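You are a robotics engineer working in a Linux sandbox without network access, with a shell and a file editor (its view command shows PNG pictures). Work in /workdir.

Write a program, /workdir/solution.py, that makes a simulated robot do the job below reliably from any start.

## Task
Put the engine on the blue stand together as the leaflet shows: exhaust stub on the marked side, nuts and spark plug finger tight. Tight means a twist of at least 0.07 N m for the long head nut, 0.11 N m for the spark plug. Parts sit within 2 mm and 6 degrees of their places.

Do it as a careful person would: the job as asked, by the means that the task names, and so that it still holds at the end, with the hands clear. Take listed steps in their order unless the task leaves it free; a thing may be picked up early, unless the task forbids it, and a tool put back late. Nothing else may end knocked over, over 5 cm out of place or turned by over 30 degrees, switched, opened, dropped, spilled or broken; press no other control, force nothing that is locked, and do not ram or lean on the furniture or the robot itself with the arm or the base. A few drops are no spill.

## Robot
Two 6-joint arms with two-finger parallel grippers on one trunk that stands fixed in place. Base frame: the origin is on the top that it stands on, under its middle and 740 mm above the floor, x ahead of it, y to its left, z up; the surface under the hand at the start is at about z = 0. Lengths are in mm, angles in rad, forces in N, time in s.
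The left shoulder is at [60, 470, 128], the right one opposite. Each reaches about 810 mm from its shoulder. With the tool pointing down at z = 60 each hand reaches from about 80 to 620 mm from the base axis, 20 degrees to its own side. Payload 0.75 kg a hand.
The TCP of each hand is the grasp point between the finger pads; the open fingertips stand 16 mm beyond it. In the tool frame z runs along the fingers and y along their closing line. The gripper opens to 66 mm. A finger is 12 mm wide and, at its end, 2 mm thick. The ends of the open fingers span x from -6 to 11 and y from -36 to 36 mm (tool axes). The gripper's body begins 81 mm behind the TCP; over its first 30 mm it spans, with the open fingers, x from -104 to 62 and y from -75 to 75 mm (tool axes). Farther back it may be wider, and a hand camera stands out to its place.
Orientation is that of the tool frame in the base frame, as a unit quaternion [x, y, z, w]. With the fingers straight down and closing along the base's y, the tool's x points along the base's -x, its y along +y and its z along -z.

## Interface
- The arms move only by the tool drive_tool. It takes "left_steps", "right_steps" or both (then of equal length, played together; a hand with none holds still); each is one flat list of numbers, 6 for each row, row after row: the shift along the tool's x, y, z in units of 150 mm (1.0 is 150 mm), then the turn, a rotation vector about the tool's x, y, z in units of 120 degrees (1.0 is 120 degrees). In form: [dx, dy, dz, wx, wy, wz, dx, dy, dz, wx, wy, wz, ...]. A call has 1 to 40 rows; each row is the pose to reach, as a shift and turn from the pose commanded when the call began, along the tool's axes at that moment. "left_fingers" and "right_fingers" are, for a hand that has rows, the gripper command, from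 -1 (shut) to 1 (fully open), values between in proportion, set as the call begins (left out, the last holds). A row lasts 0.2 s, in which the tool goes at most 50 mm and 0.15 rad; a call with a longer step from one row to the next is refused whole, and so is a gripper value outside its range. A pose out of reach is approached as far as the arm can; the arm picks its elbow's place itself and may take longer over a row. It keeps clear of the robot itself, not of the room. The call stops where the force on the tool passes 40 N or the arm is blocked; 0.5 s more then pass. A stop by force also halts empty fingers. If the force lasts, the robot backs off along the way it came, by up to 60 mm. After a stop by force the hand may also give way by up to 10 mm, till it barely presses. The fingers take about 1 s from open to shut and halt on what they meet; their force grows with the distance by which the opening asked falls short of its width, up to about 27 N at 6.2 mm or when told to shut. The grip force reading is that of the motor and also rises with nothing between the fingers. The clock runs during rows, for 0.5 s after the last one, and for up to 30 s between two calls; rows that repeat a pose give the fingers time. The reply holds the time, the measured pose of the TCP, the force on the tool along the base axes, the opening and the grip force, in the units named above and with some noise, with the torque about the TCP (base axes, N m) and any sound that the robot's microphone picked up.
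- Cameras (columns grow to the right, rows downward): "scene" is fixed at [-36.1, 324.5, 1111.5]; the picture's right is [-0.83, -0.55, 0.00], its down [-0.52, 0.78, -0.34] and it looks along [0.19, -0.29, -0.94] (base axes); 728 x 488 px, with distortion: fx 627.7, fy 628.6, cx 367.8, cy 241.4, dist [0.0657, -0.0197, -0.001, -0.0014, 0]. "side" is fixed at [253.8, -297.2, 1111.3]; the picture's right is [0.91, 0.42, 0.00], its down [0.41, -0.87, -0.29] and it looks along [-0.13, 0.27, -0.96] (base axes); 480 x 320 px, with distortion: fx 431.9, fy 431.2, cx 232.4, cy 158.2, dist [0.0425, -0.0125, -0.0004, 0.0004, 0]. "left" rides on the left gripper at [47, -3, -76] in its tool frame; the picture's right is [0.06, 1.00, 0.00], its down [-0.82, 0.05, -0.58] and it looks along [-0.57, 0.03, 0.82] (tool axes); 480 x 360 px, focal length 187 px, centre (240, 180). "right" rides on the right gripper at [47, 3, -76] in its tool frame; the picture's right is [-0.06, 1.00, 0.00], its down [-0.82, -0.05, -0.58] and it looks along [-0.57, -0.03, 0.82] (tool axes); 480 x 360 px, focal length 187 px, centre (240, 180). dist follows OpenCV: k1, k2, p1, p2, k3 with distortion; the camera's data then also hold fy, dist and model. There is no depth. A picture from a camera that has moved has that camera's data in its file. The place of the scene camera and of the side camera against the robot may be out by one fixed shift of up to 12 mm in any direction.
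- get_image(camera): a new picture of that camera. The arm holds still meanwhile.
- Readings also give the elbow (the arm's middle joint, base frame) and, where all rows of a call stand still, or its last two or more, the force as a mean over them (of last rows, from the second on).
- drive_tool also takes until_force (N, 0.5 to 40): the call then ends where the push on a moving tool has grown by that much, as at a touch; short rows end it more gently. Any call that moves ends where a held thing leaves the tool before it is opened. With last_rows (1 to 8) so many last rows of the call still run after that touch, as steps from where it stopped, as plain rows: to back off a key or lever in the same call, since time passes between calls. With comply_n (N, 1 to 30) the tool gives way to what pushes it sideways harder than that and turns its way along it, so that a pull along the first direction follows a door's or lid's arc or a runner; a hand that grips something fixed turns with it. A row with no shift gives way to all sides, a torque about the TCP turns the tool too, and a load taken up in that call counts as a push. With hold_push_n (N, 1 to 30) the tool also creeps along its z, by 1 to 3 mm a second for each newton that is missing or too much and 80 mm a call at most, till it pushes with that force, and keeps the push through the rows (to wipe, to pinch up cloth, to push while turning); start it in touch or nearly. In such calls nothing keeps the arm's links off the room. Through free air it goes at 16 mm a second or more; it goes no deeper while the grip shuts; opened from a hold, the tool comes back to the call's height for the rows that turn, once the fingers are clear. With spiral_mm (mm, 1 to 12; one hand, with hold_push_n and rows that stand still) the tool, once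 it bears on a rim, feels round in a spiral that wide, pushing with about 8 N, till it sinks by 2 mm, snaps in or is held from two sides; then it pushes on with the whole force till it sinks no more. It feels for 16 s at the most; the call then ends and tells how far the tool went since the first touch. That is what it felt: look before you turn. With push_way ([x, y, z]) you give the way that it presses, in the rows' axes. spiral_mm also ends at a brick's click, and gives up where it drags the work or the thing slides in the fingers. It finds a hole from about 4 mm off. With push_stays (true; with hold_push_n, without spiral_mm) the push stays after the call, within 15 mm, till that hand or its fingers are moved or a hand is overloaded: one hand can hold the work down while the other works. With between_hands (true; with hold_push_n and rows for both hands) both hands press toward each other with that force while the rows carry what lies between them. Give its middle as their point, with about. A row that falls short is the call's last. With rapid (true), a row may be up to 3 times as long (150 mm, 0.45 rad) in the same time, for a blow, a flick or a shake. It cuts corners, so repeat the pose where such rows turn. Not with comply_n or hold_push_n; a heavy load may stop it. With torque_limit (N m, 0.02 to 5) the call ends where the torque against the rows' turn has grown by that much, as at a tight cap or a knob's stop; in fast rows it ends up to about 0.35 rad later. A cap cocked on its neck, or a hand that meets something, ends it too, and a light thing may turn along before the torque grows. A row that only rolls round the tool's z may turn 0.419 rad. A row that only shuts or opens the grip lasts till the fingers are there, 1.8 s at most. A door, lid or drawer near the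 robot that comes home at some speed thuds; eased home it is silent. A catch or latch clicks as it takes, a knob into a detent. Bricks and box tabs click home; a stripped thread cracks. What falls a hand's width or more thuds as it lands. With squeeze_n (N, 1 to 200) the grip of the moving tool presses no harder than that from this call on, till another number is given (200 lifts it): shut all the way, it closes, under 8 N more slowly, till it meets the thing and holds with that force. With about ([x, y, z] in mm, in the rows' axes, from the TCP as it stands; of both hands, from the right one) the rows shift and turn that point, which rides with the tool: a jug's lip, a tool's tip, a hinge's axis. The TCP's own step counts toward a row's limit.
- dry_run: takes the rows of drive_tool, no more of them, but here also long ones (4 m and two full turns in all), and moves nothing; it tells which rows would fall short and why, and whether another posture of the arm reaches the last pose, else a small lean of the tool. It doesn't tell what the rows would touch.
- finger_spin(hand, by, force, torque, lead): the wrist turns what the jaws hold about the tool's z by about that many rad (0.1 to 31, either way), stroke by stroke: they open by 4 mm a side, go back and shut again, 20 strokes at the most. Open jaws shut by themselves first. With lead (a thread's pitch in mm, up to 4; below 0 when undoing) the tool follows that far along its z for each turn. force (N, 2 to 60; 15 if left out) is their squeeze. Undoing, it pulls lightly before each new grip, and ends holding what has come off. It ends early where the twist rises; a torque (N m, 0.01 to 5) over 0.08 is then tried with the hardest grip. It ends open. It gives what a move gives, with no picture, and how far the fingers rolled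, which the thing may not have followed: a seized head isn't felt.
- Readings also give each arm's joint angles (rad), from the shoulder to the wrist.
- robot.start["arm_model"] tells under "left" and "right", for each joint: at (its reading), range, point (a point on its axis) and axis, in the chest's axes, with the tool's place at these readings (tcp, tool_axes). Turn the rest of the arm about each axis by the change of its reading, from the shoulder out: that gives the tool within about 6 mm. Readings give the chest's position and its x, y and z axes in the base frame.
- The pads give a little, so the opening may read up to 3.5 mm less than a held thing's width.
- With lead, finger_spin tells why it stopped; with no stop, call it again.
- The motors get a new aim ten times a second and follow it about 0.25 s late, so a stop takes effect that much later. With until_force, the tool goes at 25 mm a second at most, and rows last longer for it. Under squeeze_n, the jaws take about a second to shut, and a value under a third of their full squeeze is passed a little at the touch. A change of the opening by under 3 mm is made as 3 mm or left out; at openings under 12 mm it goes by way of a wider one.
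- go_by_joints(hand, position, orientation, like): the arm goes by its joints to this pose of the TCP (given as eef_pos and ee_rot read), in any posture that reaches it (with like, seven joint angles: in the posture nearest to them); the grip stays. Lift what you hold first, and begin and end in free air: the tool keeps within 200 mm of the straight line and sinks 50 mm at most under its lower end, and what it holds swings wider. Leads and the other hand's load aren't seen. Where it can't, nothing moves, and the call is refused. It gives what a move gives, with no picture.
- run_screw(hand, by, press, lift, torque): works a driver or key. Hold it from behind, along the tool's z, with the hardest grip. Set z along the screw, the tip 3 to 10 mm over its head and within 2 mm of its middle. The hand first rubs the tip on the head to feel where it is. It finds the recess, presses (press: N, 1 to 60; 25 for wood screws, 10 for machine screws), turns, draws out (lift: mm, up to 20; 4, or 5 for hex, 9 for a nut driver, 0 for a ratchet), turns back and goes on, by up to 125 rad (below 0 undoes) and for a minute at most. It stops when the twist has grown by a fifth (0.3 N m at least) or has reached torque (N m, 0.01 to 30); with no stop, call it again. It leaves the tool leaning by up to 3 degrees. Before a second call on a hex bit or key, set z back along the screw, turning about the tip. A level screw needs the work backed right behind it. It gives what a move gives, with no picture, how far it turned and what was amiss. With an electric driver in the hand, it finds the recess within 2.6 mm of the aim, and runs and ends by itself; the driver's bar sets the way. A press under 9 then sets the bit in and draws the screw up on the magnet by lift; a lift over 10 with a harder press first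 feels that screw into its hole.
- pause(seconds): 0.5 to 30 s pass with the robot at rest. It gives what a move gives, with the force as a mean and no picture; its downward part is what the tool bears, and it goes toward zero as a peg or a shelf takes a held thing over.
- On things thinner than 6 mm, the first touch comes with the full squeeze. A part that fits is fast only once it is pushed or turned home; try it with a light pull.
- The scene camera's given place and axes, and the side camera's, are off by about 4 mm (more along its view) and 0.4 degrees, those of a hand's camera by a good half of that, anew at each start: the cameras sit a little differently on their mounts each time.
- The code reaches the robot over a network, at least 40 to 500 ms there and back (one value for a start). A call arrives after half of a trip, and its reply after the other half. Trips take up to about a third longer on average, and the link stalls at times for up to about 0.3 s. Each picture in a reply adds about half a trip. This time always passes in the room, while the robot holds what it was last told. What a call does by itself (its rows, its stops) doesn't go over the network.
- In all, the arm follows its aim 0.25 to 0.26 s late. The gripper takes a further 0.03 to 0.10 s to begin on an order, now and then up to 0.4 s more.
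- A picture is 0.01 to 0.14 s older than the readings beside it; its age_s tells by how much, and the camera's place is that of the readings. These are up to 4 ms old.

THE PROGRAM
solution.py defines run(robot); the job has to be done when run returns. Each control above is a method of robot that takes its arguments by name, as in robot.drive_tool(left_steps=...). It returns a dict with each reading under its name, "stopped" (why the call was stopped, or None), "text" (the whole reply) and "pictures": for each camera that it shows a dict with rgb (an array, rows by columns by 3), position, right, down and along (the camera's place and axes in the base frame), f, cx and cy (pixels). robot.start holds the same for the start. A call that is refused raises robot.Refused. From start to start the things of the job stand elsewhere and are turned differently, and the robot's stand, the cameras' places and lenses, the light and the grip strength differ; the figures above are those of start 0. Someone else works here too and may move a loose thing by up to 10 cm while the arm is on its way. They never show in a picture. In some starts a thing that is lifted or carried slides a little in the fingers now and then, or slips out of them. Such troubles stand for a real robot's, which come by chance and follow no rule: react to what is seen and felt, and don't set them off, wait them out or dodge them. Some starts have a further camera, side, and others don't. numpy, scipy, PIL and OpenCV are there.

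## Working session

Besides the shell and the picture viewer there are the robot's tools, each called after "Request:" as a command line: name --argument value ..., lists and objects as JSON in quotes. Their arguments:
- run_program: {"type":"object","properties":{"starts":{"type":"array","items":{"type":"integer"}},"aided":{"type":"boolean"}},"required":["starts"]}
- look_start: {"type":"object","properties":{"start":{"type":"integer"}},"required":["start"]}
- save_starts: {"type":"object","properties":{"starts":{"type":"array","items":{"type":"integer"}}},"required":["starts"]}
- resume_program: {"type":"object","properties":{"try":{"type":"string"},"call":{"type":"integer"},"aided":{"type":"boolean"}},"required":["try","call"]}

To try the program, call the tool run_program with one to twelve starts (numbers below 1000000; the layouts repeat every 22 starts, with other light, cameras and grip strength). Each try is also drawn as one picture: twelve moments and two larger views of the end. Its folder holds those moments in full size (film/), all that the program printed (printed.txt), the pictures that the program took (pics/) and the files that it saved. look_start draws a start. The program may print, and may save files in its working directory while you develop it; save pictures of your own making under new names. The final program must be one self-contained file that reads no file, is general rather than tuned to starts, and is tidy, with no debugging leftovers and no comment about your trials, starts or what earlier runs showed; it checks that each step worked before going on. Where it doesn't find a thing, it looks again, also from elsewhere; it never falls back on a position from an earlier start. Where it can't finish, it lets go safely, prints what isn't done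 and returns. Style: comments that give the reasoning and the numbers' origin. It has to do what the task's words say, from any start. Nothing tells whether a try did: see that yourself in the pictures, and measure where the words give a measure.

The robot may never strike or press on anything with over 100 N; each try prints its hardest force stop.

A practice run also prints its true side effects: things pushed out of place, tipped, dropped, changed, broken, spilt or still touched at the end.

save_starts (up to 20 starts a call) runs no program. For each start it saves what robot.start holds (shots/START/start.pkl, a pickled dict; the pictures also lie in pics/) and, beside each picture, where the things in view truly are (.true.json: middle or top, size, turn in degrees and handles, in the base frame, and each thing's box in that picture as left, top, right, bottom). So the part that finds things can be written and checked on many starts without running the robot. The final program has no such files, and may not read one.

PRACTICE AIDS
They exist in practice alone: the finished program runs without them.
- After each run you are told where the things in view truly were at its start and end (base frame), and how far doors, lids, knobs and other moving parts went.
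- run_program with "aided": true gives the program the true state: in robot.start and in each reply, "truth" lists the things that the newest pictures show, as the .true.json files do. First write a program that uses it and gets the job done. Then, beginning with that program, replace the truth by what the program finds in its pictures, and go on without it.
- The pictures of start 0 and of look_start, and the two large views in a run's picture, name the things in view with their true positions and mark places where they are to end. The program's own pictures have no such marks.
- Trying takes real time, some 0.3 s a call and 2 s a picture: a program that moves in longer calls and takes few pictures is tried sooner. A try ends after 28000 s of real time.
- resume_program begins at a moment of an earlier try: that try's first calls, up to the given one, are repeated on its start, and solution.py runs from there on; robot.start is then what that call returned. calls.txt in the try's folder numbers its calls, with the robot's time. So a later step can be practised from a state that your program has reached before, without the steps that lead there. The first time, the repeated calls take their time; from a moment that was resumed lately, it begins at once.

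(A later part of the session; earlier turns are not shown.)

View /workdir/v/a.png

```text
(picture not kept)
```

```bash
cd /workdir; grep -v "see s\|spot" runs/025_start11/printed.txt | cut -c1-170 | head -210
```

```text
== mark calibrate left call 0 t 0 real 83 cpu 54 10:56:32
   #1 t34 l n19 by [ -75.32 -330.26  -21.12] miss [ 0.52  2.36 -0.98] dq [-0.43 -0.12  0.22  0.1   0.4  -0.35] F [0.7 0.3 1.5]
   #2 see l crankcase 0.71 moved [-6.16 -1.63 -2.15  0.3   1.67  1.53]
   #3 t39 l n11 by [ 42.97 -98.34 -36.75] miss [-1.57 -1.06 -1.65] dq [ 0.19 -0.25  0.78 -0.08 -0.55 -0.2 ] F [-4.5  4.7 -2.3]
   #4 see l crankcase 0.71 moved [-0.89  0.83 -2.32  0.41 -0.22  0.15]
   #6 t48 l n36 by [-32.61   5.61 -16.13] miss [-0.29 -1.51 -0.37] dq [-0.05 -0.06  0.24  0.39 -0.55 -0.18] F [ 3.5 -4.   1.3]
   #7 see l crankcase 0.74 moved [-0.17  0.01 -0.13  0.18 -0.03  0.17]
== mark calibrate right call 7 t 48.5 real 122 cpu 57 10:57:11
   #8 t53 l n14 by [ 66.3 423.2  77. ] miss [ 0.4 -0.5  0.6] dq [ 0.3   0.18 -0.27 -0.23  0.21  0.68] F [ 2.3 -0.1  2.3]
   #11 t58 r n15 by [-86.53 201.18  23.79] miss [ 0.23  1.12 -3.49] dq [-0.06  0.3   0.19  0.18 -0.04 -0.02] F [-1.  -6.3 -5.3]
   #12 see r crankcase 0.62 moved [-0.63  2.09 -2.65 -0.    0.04  0.34]
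   #13 t62 r n8 by [ 26.84  -0.31 -60.89] miss [ 2.36 -1.29 -1.81] dq [-0.16 -0.03  0.25 -0.44 -0.1  -0.02] F [2.3 4.7 2.7]
   #14 see r crankcase 0.61 moved [ 0.2   0.29  0.78  0.28 -0.06 -0.04]
   #16 t70 r n29 by [  9.21   3.42 -31.37] miss [-1.71 -0.32 -0.03] dq [ 0.06 -0.11  0.22  0.26  0.07 -0.06] F [-2.9 -5.5 -3.2]
   #17 see r crankcase 0.65 moved [ 0.02  0.5   0.88  0.17 -0.07 -0.12]
== mark fit dowel 0 call 17 t 69.7 real 149 cpu 61 10:57:38
plan dowel 0 right drop 45.3 merit 2.15 tilt -20
   #18 t74 r fingers 19.4 -> 19.3 force 0.0 moved [ 0.5  0.3 -0.2]
   #21 t86 r n47 by [ -96.3   -90.47 -134.37] miss [0.3  0.87 1.37] dq [ 0.09 -0.2  -0.09 -0.16 -0.17  0.25] F [-0.2  0.3  2.4]
   #22 see r board+ 0.64 moved [-0.76  0.47 -0.59  0.26  0.01 -0.21]
   #22 see r dowel 0 0.50 moved [ 0.11  0.1  -0.01 -0.02 -0.01 -0.  ]
   #23 t90 r n7 by [  0.34  -0.87 -62.59] miss [0.06 0.87 0.29] dq [-0.01 -0.12  0.08  0.12 -0.33 -0.33] F [-0.3  0.7  1. ]
   #24 see r board+ 0.56 moved [-0.24  0.25 -0.33  0.06 -0.05  0.04]
   #24 see r dowel 0 0.54 moved [-0.02 -0.09  0.01 -0.   -0.02  0.01]
   #25 t93 r n8 by [ -0.16  -0.89 -20.58] miss [-0.54  0.29 -0.22] dq [ 0.06  0.23 -0.26  0.04  0.33 -0.12] F [0.5 0.5 0.5]
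   #26 see r board+ 0.52 moved [ 0.04 -0.23  0.15 -0.01 -0.02 -0.02]
   #26 see r dowel 0 0.43 moved [-0.02 -0.08  0.05 -0.01  0.02  0.  ]
take miss [ 0.03 -0.29  0.47]
   #27 t94 r fingers 0.0 -> 8.4 force 32.7 moved [-0.3 -0.2 -0.9]
   #28 see r dowel 0 0.47 moved [-0.03 -0.3  -0.03  0.16  0.    0.  ]
   #29 t96 r n5 by [ 0.02  0.24 40.  ] miss [-0.52  0.16 -0.6 ] dq [ 0.09  0.22 -0.17 -0.03  0.2   0.1 ] F [-0.1  0.3 -2.5]
   #30 see r crankcase 0.54 moved [-0.13  0.03  0.09  0.01  0.03  0.  ]
   #30 see r dowel 0 0.62 moved [ 0.01 -0.19  0.43  0.44  0.68 -0.  ]
   #32 t103 r n24 by [ 39.52 146.53 188.55] miss [ 0.88 -0.13 -3.05] dq [-0.11  0.36 -0.09  0.04  0.28  0.08] F [-1.4 -5.8 -2.5]
   #33 see r right 0.52 moved [0. 0. 0. 0. 0. 0.]
   #33 see r crankcase 0.71 moved [-0.42 -0.48  0.26 -0.01  0.05 -0.03]
   #33 see r dowel 0 0.56 moved [ 0.07 -0.12 -0.25 -1.03 -0.89  0.  ]
   #34 t105 r n1 by [-1.25 -0.1  -2.42] miss [ 0.65 -0.2  -0.88] dq [ 0.    0.05  0.04 -0.21  0.02  0.09] F [-1.1 -5.  -2.1]
   #35 t106 r n3 by [-0.63  0.17 -6.62] miss [-0.97 -0.47  1.32] dq [ 0.03 -0.29  0.26  0.16 -0.15  0.19] F [2.1 6.4 2.1]
   #36 see r right 0.56 moved [0. 0. 0. 0. 0. 0.]
   #36 see r crankcase 0.68 moved [ 0.07 -0.21 -0.06 -0.01 -0.03 -0.06]
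   #36 see r dowel 0 0.59 moved [ 0.2  -0.15 -0.23 -0.06 -0.19 -0.  ]
over [0.98 0.62 5.69] 0.4840450899286012
   #37 t109 r n11 by [  1.04   0.11 -11.7 ] miss [-0.14  0.19  3.8 ] dq [-0.01 -0.25 -0.23  0.08 -0.01 -0.08] F [1.8 5.4 2.9]
   #38 see r right 0.57 moved [0. 0. 0. 0. 0. 0.]
   #38 see r crankcase 0.71 moved [ 0.03  0.05 -0.11  0.02 -0.01 -0.02]
   #38 see r dowel 0 0.57 moved [ 0.09 -0.16 -0.18 -0.23 -0.03  0.  ]
after [ 0.37 -0.33 -2.28] 0.7017944605719479 [1.8 5.4 2.9]
   #39 t111 r n2 by [ 0.19 -0.14 14.27] miss [-0.59 -0.66 -0.97] dq [ 0.03 -0.07  0.27  0.02  0.   -0.1 ] F [-1.8 -6.3 -3.2]
   #40 t112 r n3 by [ 0.61  0.62 -6.53] miss [-0.11  0.18  0.13] dq [ 0.04  0.37 -0.69 -0.07  0.66  0.1 ] F [1.8 6.2 2.1]
   #41 see r right 0.57 moved [0. 0. 0. 0. 0. 0.]
   #41 see r crankcase 0.70 moved [-0.19 -0.2  -0.04 -0.02  0.03 -0.02]
   #41 see r dowel 0 0.59 moved [ 0.08 -0.07 -0.18  0.17  0.07  0.  ]
over [ 0.13 -0.21  4.48] 0.5264171060973457
   #42 t116 r n11 by [  0.    -0.5  -10.47] miss [ 0.3  -0.7   4.67] dq [-0.08 -0.33 -0.3   0.06  0.23 -0.05] F [0.8 5.9 4.2]
   #43 see r right 0.57 moved [0. 0. 0. 0. 0. 0.]
   #43 see r crankcase 0.72 moved [ 0.03 -0.02 -0.03  0.   -0.01 -0.02]
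   #43 see r dowel 0 0.58 moved [ 0.07 -0.19 -0.14 -0.16  0.06  0.  ]
after [-0.48  0.22 -1.46] 0.5275786363940013 [0.8 5.9 4.2]
   #44 t117 r n2 by [-0.25  0.68 13.46] miss [ 0.45 -1.18 -0.96] dq [-0.1  -0.37  0.78  0.04 -0.44 -0.16] F [-1.5 -6.1 -2.6]
   #45 t119 r n3 by [-0.44  1.15 -6.54] miss [ 0.64 -0.05  0.94] dq [-0.11 -0.1   0.02  0.1  -0.1  -0.09] F [2.9 5.8 2.8]
   #46 see r right 0.55 moved [0. 0. 0. 0. 0. 0.]
   #46 see r crankcase 0.69 moved [-0.06  0.02 -0.01  0.01  0.   -0.01]
   #46 see r dowel 0 0.60 moved [ 0.1  -0.08 -0.11  0.09 -0.06  0.  ]
over [-0.51 -0.39  5.32] 0.18329682424329574
   #47 t122 r n11 by [ -0.68  -0.09 -11.32] miss [-0.32 -0.61  4.42] dq [ 0.   -0.38 -0.16  0.03  0.11  0.01] F [1.3 5.5 3.1]
   #48 see r right 0.56 moved [0. 0. 0. 0. 0. 0.]
   #48 see r crankcase 0.71 moved [ 0.01 -0.24 -0.05 -0.03 -0.   -0.  ]
   #48 see r dowel 0 0.58 moved [ 0.09 -0.07 -0.12  0.05 -0.04  0.  ]
after [ 0.2   0.37 -1.64] 0.42751388336825935 [1.3 5.5 3.1]
   #49 t124 r n2 by [ 0.35  0.45 13.64] miss [-0.75 -0.25 -1.04] dq [-0.02 -0.25  0.65  0.26 -0.47 -0.29] F [-1.  -6.3 -2.8]
   #50 t125 r n3 by [ 0.76  0.21 -6.46] miss [-0.56  0.09  0.36] dq [-0.01  0.06 -0.16  0.18  0.16 -0.18] F [1.5 6.  2.5]
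   #51 see r right 0.57 moved [0. 0. 0. 0. 0. 0.]
   #51 see r crankcase 0.71 moved [-0.05  0.   -0.    0.    0.01 -0.  ]
   #51 see r dowel 0 0.60 moved [ 0.01 -0.01 -0.06  0.12  0.09  0.  ]
over [0.52 0.25 4.78] 0.197815879570335
   #52 t128 r n11 by [  0.53  -0.16 -10.78] miss [-0.53 -0.04  4.28] dq [ 0.07 -0.3  -0.26 -0.06  0.07  0.01] F [2.5 5.7 3.3]
   #53 see r right 0.57 moved [0. 0. 0. 0. 0. 0.]
   #53 see r crankcase 0.71 moved [-0.02 -0.12  0.05 -0.01 -0.   -0.05]
   #53 see r dowel 0 0.59 moved [ 0.02 -0.04 -0.03  0.    0.    0.  ]
after [ 0.5   0.07 -1.82] 0.48400178587128967 [2.5 5.7 3.3]
   #54 t130 r n2 by [ 0.52  0.04 13.83] miss [-0.22 -0.64 -1.13] dq [-0.05 -0.02  0.21  0.15  0.05 -0.28] F [-1.7 -6.1 -2.2]
   #55 t131 r n3 by [ 0.24  0.61 -6.38] miss [ 0.26 -0.21  0.98] dq [-0.06 -0.14  0.07  0.06 -0.09  0.2 ] F [2.1 6.7 1.8]
   #56 see r right 0.55 moved [0. 0. 0. 0. 0. 0.]
   #56 see r crankcase 0.71 moved [-0.08  0.23  0.    0.04  0.01  0.01]
   #56 see r dowel 0 0.59 moved [ 0.06 -0.02 -0.05  0.02 -0.05  0.  ]
over [-0.37  0.13  5.39] 0.17251988812519026
   #57 t134 r n11 by [ -0.3    0.29 -11.39] miss [-0.4  -0.39  4.09] dq [-0.01 -0.21 -0.4   0.09  0.33 -0.38] F [2.8 5.8 3.4]
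   #58 see r right 0.56 moved [0. 0. 0. 0. 0. 0.]
   #58 see r crankcase 0.71 moved [-0.12 -0.18 -0.14 -0.04  0.01  0.02]
   #58 see r dowel 0 0.59 moved [ 0.01 -0.11 -0.12 -0.06  0.17  0.  ]
after [ 0.14  0.19 -1.88] 0.4440089531087081 [2.8 5.8 3.4]
   #59 t136 r n2 by [ 0.31  0.28 13.88] miss [-0.41 -0.98 -1.38] dq [ 0.04  0.02  0.15 -0.08  0.23 -0.23] F [-2.3 -6.7 -2.4]
   #60 t138 r n3 by [ 0.42  0.95 -6.12] miss [ 0.08 -1.15  0.52] dq [-0.05 -0.04 -0.08  0.    0.37 -0.2 ] F [0.9 4.2 1.3]
   #61 see r right 0.56 moved [0. 0. 0. 0. 0. 0.]
   #61 see r crankcase 0.70 moved [ 0.26 -0.19  0.07 -0.02 -0.03 -0.01]
   #61 see r dowel 0 0.61 moved [ 0.07 -0.01  0.01  0.01 -0.11  0.  ]
over [-0.36  1.01  4.95] 0.2029732920170508
   #62 t141 r n11 by [  0.15   0.94 -10.95] miss [-0.45 -0.04  4.15] dq [ 0.   -0.32 -0.18  0.11  0.   -0.23] F [1.8 4.9 3.5]
   #63 see r right 0.57 moved [0. 0. 0. 0. 0. 0.]
   #63 see r crankcase 0.71 moved [-0.26 -0.01 -0.03 -0.    0.03 -0.01]
   #63 see r dowel 0 0.60 moved [-0.04 -0.08 -0.09 -0.07  0.2   0.  ]
after [ 0.19 -0.05 -1.93] 0.6037235516911099 [1.8 4.9 3.5]
   #64 t142 r n2 by [ 0.25  0.11 13.94] miss [-0.75  0.39 -1.04] dq [ 0.06  0.1   0.03  0.09 -0.01 -0.17] F [-0.4 -1.6 -0.8]
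   #65 t144 r n3 by [ 0.77 -0.42 -6.47] miss [-0.07 -0.18  0.17] dq [-0.02 -0.29  0.48  0.08 -0.46 -0.07] F [1.8 6.4 2.2]
   #66 see r right 0.54 moved [0. 0. 0. 0. 0. 0.]
   #66 see r crankcase 0.70 moved [ 0.04 -0.05 -0.05 -0.01 -0.01 -0.01]
   #66 see r dowel 0 0.60 moved [ 0.06  0.   -0.03  0.09 -0.04  0.  ]
over [0.12 0.12 4.68] 0.23693887097993258
   #67 t147 r n11 by [  0.13   0.08 -10.68] miss [ 1.17 -0.78  3.88] dq [-0.11 -0.23 -0.34 -0.12  0.28 -0.17] F [2.4 5.9 4.1]
   #68 see r right 0.57 moved [0. 0. 0. 0. 0. 0.]
   #68 see r crankcase 0.70 moved [ 0.11  0.17  0.01  0.02 -0.03  0.02]
   #68 see r dowel 0 0.59 moved [ 0.02 -0.05 -0.07 -0.03  0.08  0.  ]
after [-1.43  0.08 -2.22] 0.38479688048597305 [2.4 5.9 4.1]
   #69 t149 r n2 by [-1.1   0.95 14.22] miss [ 0.   -0.75 -2.42] dq [-0.01 -0.1   0.59 -0.03 -0.24  0.05] F [-1.6 -5.7 -3.5]
   #70 t150 r n1 by [0.   0.05 8.42] miss [-0.1  -0.55 -3.12] dq [-0.01 -0.34  1.16  0.01 -0.8  -0.15] F [-1.1 -5.4 -2.6]
   #72 t158 r n26 by [ -37.18 -143.96 -200.19] miss [ 0.08 -1.24 -1.01] dq [-0.18 -0.09  0.41  0.24 -0.26 -0.35] F [ 0.4 -0.7  1.5]
   #73 t160 r n6 by [ -0.09   1.11 -22.99] miss [-0.61  1.39  2.79] dq [ 0.1  -0.34 -0.12  0.12  0.05  0.01] F [ 1.4 -0.4  8.5]
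   #74 t162 r fingers 19.4 -> 19.3 force 0.0 moved [ 0.2  0.5 -0.1]
   #75 t164 r n5 by [ 0.02  0.22 40.  ] miss [-1.62 -0.12 -0.4 ] dq [ 0.21  0.05  0.04  0.04  0.06 -0.06] F [-0.6  0.2 -2.9]
Could not put on a dowel: the dowel did not go on.
== trouble Trouble('the dowel did not go on') call 75   File "solution.py", line 1637, in fit
    Fitting(plan, seat).run()
    ~~~~~~~~~~~~~~~~~~~~~~~^^
  File "solution.py", line 1446, in run
    self.set_on()
    ~~~~~~~~~~~^^
  File "solution.py", line 1399, in set_on
    raise Trouble(f'the {self.seat.kind} did not go on')

   #78 t165 r fingers 27.3 -> 27.3 force 0.0 moved [-0.1  0.8  1.3]
   #79 t167 r n5 by [ 0.02  0.22 40.  ] miss [-0.42 -0.42 -0.2 ] dq [-0.   -0.03  0.11  0.09  0.   -0.05] F [-0.9 -0.9 -2.3]
== mark fit dowel 0 call 79 t 166.7 real 271 cpu 75 10:59:39
plan dowel 0 right drop 45.3 merit 2.14 tilt -20
   #80 t170 r fingers 19.4 -> 19.3 force 0.1 moved [0.4 0.8 1.2]
   #81 t171 r n1 by [ 1.02 -3.38 -5.46] miss [-0.72  0.88  0.36] dq [ 0.17 -0.02 -0.09 -0.05 -0.09  0.04] F [-0.1  0.6  1. ]
   #82 see r board+ 0.60 moved [-0.08 -0.21 -0.41 -0.01  0.03  0.07]
   #82 see r dowel 0 0.30 moved [0. 0. 0. 0. 0. 0.]
   #82 see r dowel 0 0.27 moved [0. 0. 0. 0. 0. 0.]
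Could not put on a dowel: the dowel is not where it was.
== trouble Lost('the dowel is not where it was') call 82   File "solution.py", line 1445, in run
    self.take()
    ~~~~~~~~~^^
  File "solution.py", line 1331, in take
    self.spy()
    ~~~~~~~~^^
  File "solution.py", line 1324, in spy
    raise Lost(name)

   #85 t173 r fingers 27.3 -> 27.3 force 0.1 moved [ 0.2 -0.  -0.5]
   #86 t175 r n5 by [ 0.02  0.24 40.  ] miss [0.18 0.46 0.3 ] dq [ 0.02 -0.03 -0.05 -0.04 -0.09  0.03] F [ 0.2 -0.9 -2.4]
== mark fit dowel 0 call 86 t 175.1 real 281 cpu 78 10:59:50
plan dowel 1 right drop 45.3 merit 2.13 tilt -20
   #87 t177 r fingers 19.4 -> 19.3 force 0.0 moved [0.3 1.  1.9]
   #88 t178 r n2 by [-15.35 -50.07 -42.15] miss [0.45 1.37 1.65] dq [ 0.12  0.06 -0.48 -0.21  0.28  0.41] F [ 1.3  2.9 -0.2]
   #89 see r board+ 0.64 moved [-0.04  0.57  0.03  0.1   0.01  0.01]
   #89 see r dowel 1 0.44 moved [ 0.22  0.1  -0.01 -0.01 -0.01  0.01]
   #90 t181 r n7 by [ -0.01  -2.1  -61.61] miss [-0.29  0.7  -0.39] dq [ 0.07  0.07 -0.03  0.04 -0.15 -0.07] F [0.2 1.2 1.1]
   #91 see r board+ 0.58 moved [-0.02 -0.09 -0.34 -0.01 -0.04  0.13]
   #91 see r dowel 1 0.50 moved [-0.06 -0.11  0.02 -0.01  0.    0.  ]
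   #92 t185 r n8 by [ -0.06  -0.7  -19.89] miss [0.56 0.6  0.19] dq [-0.08 -0.05 -0.    0.05 -0.17 -0.23] F [0.6 1.2 1.9]
   #93 see r board+ 0.59 moved [ 0.09 -0.02 -0.08  0.01 -0.03 -0.  ]
   #93 see r dowel 1 0.49 moved [ 0.01 -0.08  0.05 -0.01  0.    0.  ]
take miss [ 0.81 -0.3  -0.49]
   #94 t186 r fingers 0.0 -> 8.4 force 32.6 moved [-0.5 -0.3 -0.3]
   #95 see r dowel 1 0.44 moved [ 0.05 -0.35  0.21  0.11  0.16  0.  ]
   #96 t189 r n5 by [ 0.03  0.27 40.01] miss [ 0.37 -0.07  0.49] dq [ 0.   -0.08 -0.02 -0.12  0.03  0.06] F [ 0.2  0.2 -1.6]
   #97 see r crankcase 0.00 moved [0. 0. 0. 0. 0. 0.]
   #97 see r dowel 1 0.52 moved [ 0.19 -0.11 -0.08 -0.01 -0.26  0.  ]
   #99 t195 r n24 by [ 53.2  193.67 187.69] miss [ 1.    0.33 -0.99] dq [-0.11  0.26 -0.25  0.03  0.17  0.23] F [-0.9 -5.6 -3.5]
   #100 see r right 0.53 moved [0. 0. 0. 0. 0. 0.]
   #100 see r crankcase 0.69 moved [-0.04 -0.62 -0.63 -0.14  0.03 -0.01]
   #100 see r dowel 1 0.53 moved [ 0.31 -0.19 -0.18  0.1  -0.61 -0.  ]
   #101 t197 r n1 by [-0.98 -0.92 -5.22] miss [-0.32 -0.28  0.92] dq [-0.06  0.21 -0.55  0.23  0.61  0.31] F [2.9 6.8 2.5]
   #102 t198 r n3 by [ 0.32  0.24 -8.42] miss [-0.82 -0.74  0.72] dq [ 0.19 -0.46  0.6  -0.34 -0.45 -0.33] F [2.6 6.5 1.1]
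   #103 see r right 0.57 moved [0. 0. 0. 0. 0. 0.]
   #103 see r crankcase 0.69 moved [ 0.07 -0.15  0.46  0.03 -0.01 -0.01]
   #103 see r dowel 1 0.54 moved [-0.04 -0.01 -0.    0.11  0.04  0.  ]
over [0.26 0.79 4.59] 0.4578743595390628
   #104 t202 r n11 by [  0.8    0.52 -10.59] miss [-0.2   0.38  3.69] dq [-0.03 -0.12 -0.43  0.17  0.17  0.13] F [1.  6.8 3.7]
   #105 see r right 0.57 moved [0. 0. 0. 0. 0. 0.]
   #105 see r crankcase 0.72 moved [-0.06  0.18  0.04  0.03  0.01 -0.03]
   #105 see r dowel 1 0.52 moved [ 0.13 -0.2  -0.06 -0.41 -0.22  0.  ]
after [ 0.47 -0.38 -2.43] 0.8252510365595596 [1.  6.8 3.7]
   #106 t204 r n7 by [  0.27  -0.3  -30.  ] miss [-0.57  0.5   2.3 ] dq [ 0.07 -0.02 -0.37 -0.01  0.22  0.04] F [1.8 6.9 2.8]
   #107 see r right 0.58 moved [0. 0. 0. 0. 0. 0.]
   #107 see r crankcase 0.66 moved [-0.02 -0.18 -0.23 -0.04  0.01 -0.04]
   #107 see r dowel 1 0.58 moved [-0.08 -0.06 -0.01 -0.05 -0.03  0.  ]
lower 76.87417000509919 [ 0.67 -0.4  79.43] 0.2598009132182445 [1.8 6.9 2.8]
   #108 t207 r n7 by [  0.45  -0.68 -30.  ] miss [-0.25  0.78  4.1 ] dq [ 0.02 -0.06 -0.63  0.06  0.44 -0.11] F [1.6 6.2 1.4]
   #109 see r right 0.58 moved [0. 0. 0. 0. 0. 0.]
   #109 see r crankcase 0.69 moved [ 0.23  0.21 -0.18  0.05 -0.01 -0.03]
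   #109 see r dowel 1 0.55 moved [-0.03 -0.04 -0.02 -0.01  0.27  0.  ]
lower 49.434221040596086 [ 0.66 -0.4  53.62] 0.2763605347324073 [1.6 6.2 1.4]
   #110 t209 r n2 by [ 0.53 -0.65 -8.32] miss [-0.73  0.95  3.52] dq [ 0.   -0.26 -0.12  0.31 -0.15 -0.24] F [0.4 2.5 7.2]
   #111 see r right 0.59 moved [0. 0. 0. 0. 0. 0.]
   #111 see r crankcase 0.66 moved [-0.06 -0.13 -0.04  0.    0.   -0.01]
   #111 see r dowel 1 0.65 moved [-0.01 -0.04 -0.01 -0.06  0.31  0.  ]
lower 45.3 [ 1.21 -0.88 48.82] 0.5564767605536329 [0.4 2.5 7.2]
   #112 t211 r n1 by [ 0.73 -1.15 -3.51] miss [-0.73  1.15  3.51] dq [ 0.13 -0.13 -0.38 -0.05  0.09  0.04] F [0.1 3.6 7.8]
   #113 see r right 0.59 moved [0. 0. 0. 0. 0. 0.]
   #113 see r crankcase 0.68 moved [-0.05 -0.05 -0.02  0.    0.    0.  ]
   #113 see r dowel 1 0.60 moved [ 0.   -0.04 -0.01 -0.09  0.26  0.  ]
lower 45.3 [ 1.2  -0.94 48.81] 0.5495229939913311 [0.1 3.6 7.8]
   #114 t213 r fingers 19.4 -> 19.3 force 0.0 moved [-0.  -0.2 -0. ]
   #115 see r crankcase 0.71 moved [ 0.04 -0.03  0.03  0.01 -0.01 -0.02]
   #115 see r dowel 1 0.42 moved [ 0.01 -0.    0.06  0.    0.02  0.  ]
let go [ 0.01 -0.    0.06] 0.01590534804907987
   #116 t214 r n1 by [ 0.57 -2.3   6.58] miss [-0.67  0.2  -0.78] dq [ 0.05 -0.03  0.22  0.08 -0.25  0.16] F [-0.2  0.4 -1.8]
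   #117 t216 r n8 by [ 0.04  0.54 76.27] miss [-0.64 -0.94 -1.47] dq [-0.01 -0.07  0.34  0.12  0.06 -0.16] F [-2.2 -5.3 -2.8]
```

```bash
cd /workdir; awk '/== mark fit head 5 call 179/,/== mark fit washer 6/' runs/025_start14/printed.txt | grep -v "see s\|see . left\|see . right\|^  File\|^    " | cut -c1-175
```

```text
== mark fit head 5 call 179 t 419.1 real 595 cpu 121 11:05:05
plan head left drop 0.0 merit 3.50 tilt -20
   #180 t422 l fingers 48.6 -> 48.1 force 0.0 moved [ 0.1 -0.1  1.5]
   #181 t426 l n12 by [  42.35  278.88 -137.34] miss [ 2.45 -1.18 -1.86] dq [-0.07  0.67 -0.14 -0.09 -0.59 -0.19] F [-0.8 -0.6  1.8]
   #182 see l head 0.84 moved [0.06 1.01 0.26 0.12 0.02 0.01]
   #183 t429 l n6 by [ -2.29   1.18 -57.35] miss [-0.81  0.42 -0.95] dq [ 0.03 -0.08  0.35  0.28 -0.38 -0.45] F [ 0.1 -0.8  1.1]
   #184 see l head 0.85 moved [0.11 0.5  0.13 0.07 0.05 0.  ]
   #185 drive_tool: {'until_force': 8} stopped in row 9 (left hand): the force on the tool changed by as much as was asked; the commanded pose now lies on the row's line, as f
   #185 t433 l n8 by [  0.73  -0.36 -19.01] miss [-2.03 -0.84  3.01] dq [ 0.31 -0.74 -0.01 -0.04  0.56  0.48] F [0.4 0.2 1.2]
   #186 see l head 0.81 moved [ 0.95  0.56  0.1   0.07 -0.11  0.08]
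take miss [-1.02 -2.5  -2.71]
   #187 t436 l n1 by [0.08 2.42 6.58] miss [-0.28  1.58 -1.38] dq [-0.16  0.25 -0.04 -0.34  0.36  0.18] F [ 0.5 -0.3 -2. ]
   #188 t437 l n2 by [ 0.11 -0.09 12.04] miss [ 0.49  1.29 -2.04] dq [-0.26  0.48 -0.05 -0.12  0.13 -0.34] F [ 0.6 -0.5 -1.8]
   #189 drive_tool: {'until_force': 8} stopped in row 9 (left hand): the force on the tool changed by as much as was asked; the commanded pose now lies on the row's line, as f
   #189 t440 l n8 by [  2.04  -5.14 -18.09] miss [-0.54 -1.06  3.59] dq [ 0.15 -0.87  0.08  0.16  0.15  0.44] F [-0.5  1.  -0.1]
   #190 see l head 0.83 moved [ 0.12 -0.3  -0.04 -0.07  0.    0.03]
take miss [-2.3  -0.2  -3.01]
   #191 t443 l n1 by [0.01 2.46 6.56] miss [-0.31  1.24 -0.66] dq [ 0.2  -0.03  0.05 -0.94  0.06  0.67] F [-0.1 -1.2 -2.4]
   #192 t444 l n2 by [ 0.11 -0.09 12.04] miss [ 0.29  2.09 -1.24] dq [ 0.   -0.11  0.31 -0.73 -0.29  0.68] F [ 0.1 -0.1 -3. ]
   #193 drive_tool: {'until_force': 8} stopped in row 9 (left hand): the force on the tool changed by as much as was asked; the commanded pose now lies on the row's line, as f
   #193 t448 l n8 by [  0.14  -4.69 -20.37] miss [ 0.36 -2.01  3.47] dq [-0.13 -0.32 -0.49  0.44  0.81 -0.74] F [-0.5 -0.6  1.2]
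   #194 see l head 0.82 moved [ 0.52  0.28  0.19  0.03 -0.05  0.02]
take miss [-2.82  0.06 -2.54]
   #195 t450 l n1 by [0.09 2.44 6.57] miss [-0.89  1.56 -2.47] dq [-0.04  0.32  0.21 -0.1  -0.07 -0.07] F [-0.6 -0.8 -2.3]
   #196 t451 l n2 by [ 0.1  -0.1  12.05] miss [-1.    1.5  -1.45] dq [-0.21 -0.01  0.36  0.35 -0.08 -0.58] F [ 0.1  0.4 -1.7]
   #197 drive_tool: {'until_force': 8} stopped in row 9 (left hand): the force on the tool changed by as much as was asked; the commanded pose now lies on the row's line, as f
   #197 t454 l n8 by [  1.55  -3.8  -17.98] miss [ 0.85 -1.6   2.88] dq [ 0.33 -0.37 -0.38 -0.81  0.28  1.28] F [0.9 0.5 1.3]
   #198 see l head 0.66 moved [ 1.    0.61  0.33  0.09 -0.11  0.08]
take miss [-1.53  0.44 -2.09]
   #199 t457 l n1 by [0.02 2.39 6.6 ] miss [-0.02  0.61 -0.1 ] dq [ 0.06  0.2  -0.35 -0.79  0.65  0.6 ] F [-0.4 -0.3 -2.6]
   #200 t458 l n2 by [ 0.08 -0.08 12.06] miss [ 1.32  1.58 -0.36] dq [-0.06  0.05 -0.09 -0.96  0.12  1.27] F [ 1.  -0.3 -2.7]
   #201 drive_tool: {'until_force': 8} stopped in row 9 (left hand): the force on the tool changed by as much as was asked; the commanded pose now lies on the row's line, as f
   #201 t462 l n8 by [ -1.8   -3.64 -20.77] miss [-0.8  -1.46  2.47] dq [ 0.31 -0.49 -0.08 -0.03  0.18 -0.19] F [1.5 0.4 2. ]
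   #202 see l head 0.70 moved [ 0.56  0.07 -0.08  0.02 -0.03  0.01]
take miss [-1.94 -0.68 -2.02]
   #203 t464 l n1 by [0.03 2.42 6.59] miss [-1.43  0.68 -1.49] dq [ 0.12  0.32 -0.09 -0.28  0.43  0.27] F [ 0.2  0.1 -2.5]
   #204 t466 l n2 by [ 0.07 -0.1  12.07] miss [ 0.13  1.5  -1.17] dq [-0.05  0.14  0.02 -0.55  0.13  0.64] F [ 0.1  0.2 -2.1]
Could not put on a head: the fingers did not get round the head.
== trouble Trouble('the fingers did not get round the head') call 204   File "solution.py", line 1637, in fit

   #207 t468 l fingers 56.1 -> 56.1 force 0.1 moved [ 0.8 -0.8  1.3]
   #208 t470 l n5 by [ 0.26 -0.17 40.16] miss [ 1.94 -1.33  0.74] dq [-0.2   0.16 -0.19  0.27 -0.31 -0.18] F [ 0.3  0.9 -1.8]
== mark fit head 5 call 208 t 470.5 real 641 cpu 124 11:05:51
plan head left drop 0.0 merit 3.50 tilt -25
   #209 t472 l fingers 48.6 -> 48.1 force 0.1 moved [0.5 1.  0.3]
   #210 t474 l n1 by [-1.02 -0.33 18.87] miss [-1.18 -1.97 -0.17] dq [ 0.58  0.11 -0.02 -0.05 -0.3   0.31] F [ 1.2 -2.4  0.2]
   #211 see l head 0.81 moved [ 1.62  0.74  0.15  0.13 -0.21  0.02]
   #212 t477 l n7 by [  0.61   2.84 -60.62] miss [1.09 1.46 1.72] dq [-0.87 -0.34 -0.01  0.71  0.64 -1.38] F [-1.  -0.8  1.9]
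   #213 see l head 0.81 moved [ 1.6   0.47  0.51  0.07 -0.2   0.02]
   #214 t482 l n8 by [ -1.48  -1.63 -21.71] miss [ 0.38 -0.57  1.91] dq [ 0.01 -0.46  0.09  0.23 -0.12 -0.48] F [0.4 1.6 5.9]
   #215 see l head 0.77 moved [ 1.01  0.25  0.16  0.01 -0.1   0.03]
take miss [-1.03  0.55 -1.63]
   #216 t485 l fingers 0.0 -> 41.4 force 23.6 moved [-0.5 -0.1 -0.2]
   #217 see l head 0.85 moved [ 0.91  0.03 -0.38 -0.14  0.17  0.42]
   #218 t490 l n5 by [ 0.31 -0.67 40.4 ] miss [-1.51  2.57 -2.7 ] dq [ 0.16  0.02  0.37 -0.81 -0.02  0.44] F [ 1.   0.3 -3.8]
Could not put on a head: the head is not where it was.
== trouble Lost('the head is not where it was') call 218   File "solution.py", line 1803, in g

   #221 t493 l fingers 46.0 -> 46.2 force 0.1 moved [-0.4 -1.7  2.4]
   #222 t495 l n5 by [ 0.26 -0.31 40.22] miss [ 0.14 -0.59  0.58] dq [ 0.11 -0.09 -0.01 -0.01 -0.17 -0.01] F [ 2.   0.7 -2.2]
   #223 t500 l n17 by [ 88.8 218.7 209.1] miss [ 2.4 -0.1  1.8] dq [ 0.3   0.25 -0.58 -0.36 -0.13  0.53] F [-1.6 -0.7 -1.9]
   spot head scene camera 0.82 [173. 254.  -1.] -92
== mark fit head 5 call 225 t 499.5 real 716 cpu 135 11:07:07
plan head left drop 0.0 merit 3.50 tilt -25
   #226 t510 l fingers 48.6 -> 49.1 force 0.0 moved [0.7 0.8 0.9]
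   #227 t515 l n18 by [ -99.1  -220.18 -213.39] miss [1.6  0.28 2.49] dq [-0.47 -0.19 -0.32  0.18  0.41 -0.48] F [ 2.5 -1.8  1.2]
   #228 see l head 0.82 moved [-1.98  0.03 -0.64 -0.08  0.27  0.  ]
   #229 t519 l n7 by [ -2.73   2.81 -63.97] miss [-0.77 -1.41 -0.63] dq [ 0.64  0.06  0.13 -0.18 -0.67  0.62] F [1.2 0.6 2.2]
   #230 see l head 0.84 moved [-0.59  0.75 -0.07  0.15  0.09 -0.1 ]
   #231 t523 l n8 by [  1.08   1.81 -19.24] miss [1.12 0.09 0.54] dq [-0.16 -0.18  0.14  0.34 -0.34 -0.45] F [1.1 2.2 7.1]
   #232 see l head 0.83 moved [ 0.03  0.2  -0.24  0.02  0.04 -0.01]
take miss [-0.01  1.19 -0.74]
   #233 t526 l fingers 0.0 -> 42.0 force 23.7 moved [-1.1 -0.2  0. ]
   #234 see l head 0.84 moved [ 0.48  0.5  -0.03 -0.09 -0.03  0.47]
   #235 t532 l n5 by [ 0.63 -0.53 40.23] miss [-2.73  1.43 -2.23] dq [-0.03  0.24  0.17  0.13  0.55 -0.71] F [-0.3  0.  -5.3]
   #236 see l crankcase 0.54 moved [ 0.63  0.02 -0.23  0.01  0.05  0.1 ]
   #236 see l cylinder 0.30 moved [0. 0. 0. 0. 0. 0.]
   #236 see l head 0.84 moved [ 0.18  0.04 -0.14  0.2  -0.26  0.16]
   #237 t539 l n15 by [  21.84 -292.15  203.57] miss [0.36 1.45 3.93] dq [-0.08 -0.25 -0.34 -0.05  0.41  0.48] F [-2.4  4.4 -4.6]
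   #238 see l crankcase 0.89 moved [-0.11  0.76 -0.36  0.13  0.02 -0.03]
   #238 see l cylinder 0.53 moved [-0.06  0.03 -0.12  0.02  0.02 -0.02]
   #238 see l head 0.83 moved [ 0.17  0.02 -0.11  0.15 -0.24  0.23]
   #239 t544 l n2 by [ -0.9   -1.06 -10.06] miss [1.1  1.16 1.16] dq [-0.04 -0.24  0.15 -0.31 -0.05  0.32] F [ 0.3 -1.  -0.4]
   #240 t546 l n3 by [-1.16 -1.15 -8.67] miss [ 0.76  0.45 -0.93] dq [-0.02 -0.02  0.17 -0.19 -0.09  0.21] F [ 2.2 -5.1  0.2]
   #241 see l crankcase 0.76 moved [-0.1   0.07 -0.    0.01  0.01 -0.  ]
   #241 see l cylinder 0.63 moved [-0.05  0.13 -0.07  0.03  0.01 -0.02]
   #241 see l head 0.83 moved [ 0.03  0.01 -0.01  0.02 -0.03  0.03]
over [-0.4   0.79  3.48] 0.12479130722649869
   #242 t552 l n11 by [-0.8  -0.43 -9.55] miss [-0.8   1.23  2.65] dq [ 0.02 -0.7   0.71  0.07 -0.6   0.14] F [ 1.8 -5.2 -0.9]
   #243 see l crankcase 0.85 moved [-0.1   0.11 -0.03  0.02  0.01 -0.01]
   #243 see l cylinder 0.63 moved [-0.1   0.13 -0.12  0.01  0.02  0.02]
   #243 see l head 0.83 moved [ 0.06 -0.01 -0.03 -0.01 -0.07  0.01]
after [-0.68 -0.78 -3.39] 0.6550952808272812 [ 1.8 -5.2 -0.9]
   #244 t558 l n6 by [  0.61  -1.13 -30.01] miss [-0.71  0.93  0.61] dq [ 0.05 -0.49  0.71 -0.01 -0.59  0.08] F [ 2.4 -5.9  0.2]
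   #245 see l crankcase 0.68 moved [-0.06  0.26 -0.3   0.06  0.01 -0.  ]
   #245 see l cylinder 0.00 moved [0. 0. 0. 0. 0. 0.]
   #245 see l head 0.80 moved [ 0.1  -0.02 -0.04  0.   -0.17  0.04]
lower 0.0 [-0.54 -0.62  0.64] 0.5257559613942873 [ 2.4 -5.9  0.2]
   #246 t562 l fingers 48.6 -> 48.9 force 0.0 moved [-0.3  0.7  2.1]
   #247 see l crankcase 0.70 moved [-0.02 -0.03  0.09 -0.01 -0.01 -0.02]
   #247 see l cylinder 0.34 moved [0. 0. 0. 0. 0. 0.]
   #247 see l head 0.79 moved [-0.64 -0.85  0.53  0.21 -0.2   0.08]
   #247 see l head 0.80 moved [-0.03 -0.03  0.02 -0.03  0.01 -0.03]
let go [-0.6  -0.8   0.55] 0.28285154434616294
   #248 t567 l n1 by [0.13 3.   6.32] miss [-1.13  0.7   6.28] dq [ 0.03 -0.74  0.15  0.19 -0.25 -0.1 ] F [ 0.6 -2.8  0.7]
   #249 t569 l n4 by [ 0.2  -0.13 38.91] miss [-0.6   3.23  3.39] dq [-0.05 -1.02  0.99 -0.03 -0.49  0.24] F [-2.3  4.  -2.6]
   #250 see l crankcase 0.69 moved [-0.04  0.09 -0.02  0.01 -0.   -0.02]
   #250 see l cylinder 0.00 moved [0. 0. 0. 0. 0. 0.]
   #250 see l head 0.81 moved [-0.17 -0.14 -0.2  -0.02  0.06 -0.07]
   #250 see l head 0.82 moved [-0.01 -0.02 -0.02 -0.01  0.01 -0.02]
clear [-0.68 -0.85  0.49] 0.2370220703300161 [np.float64(0.8037407040572353), np.float64(0.8190240439358882)]
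== mark fit washer 6 call 250 t 568.7 real 871 cpu 154 11:09:41
```

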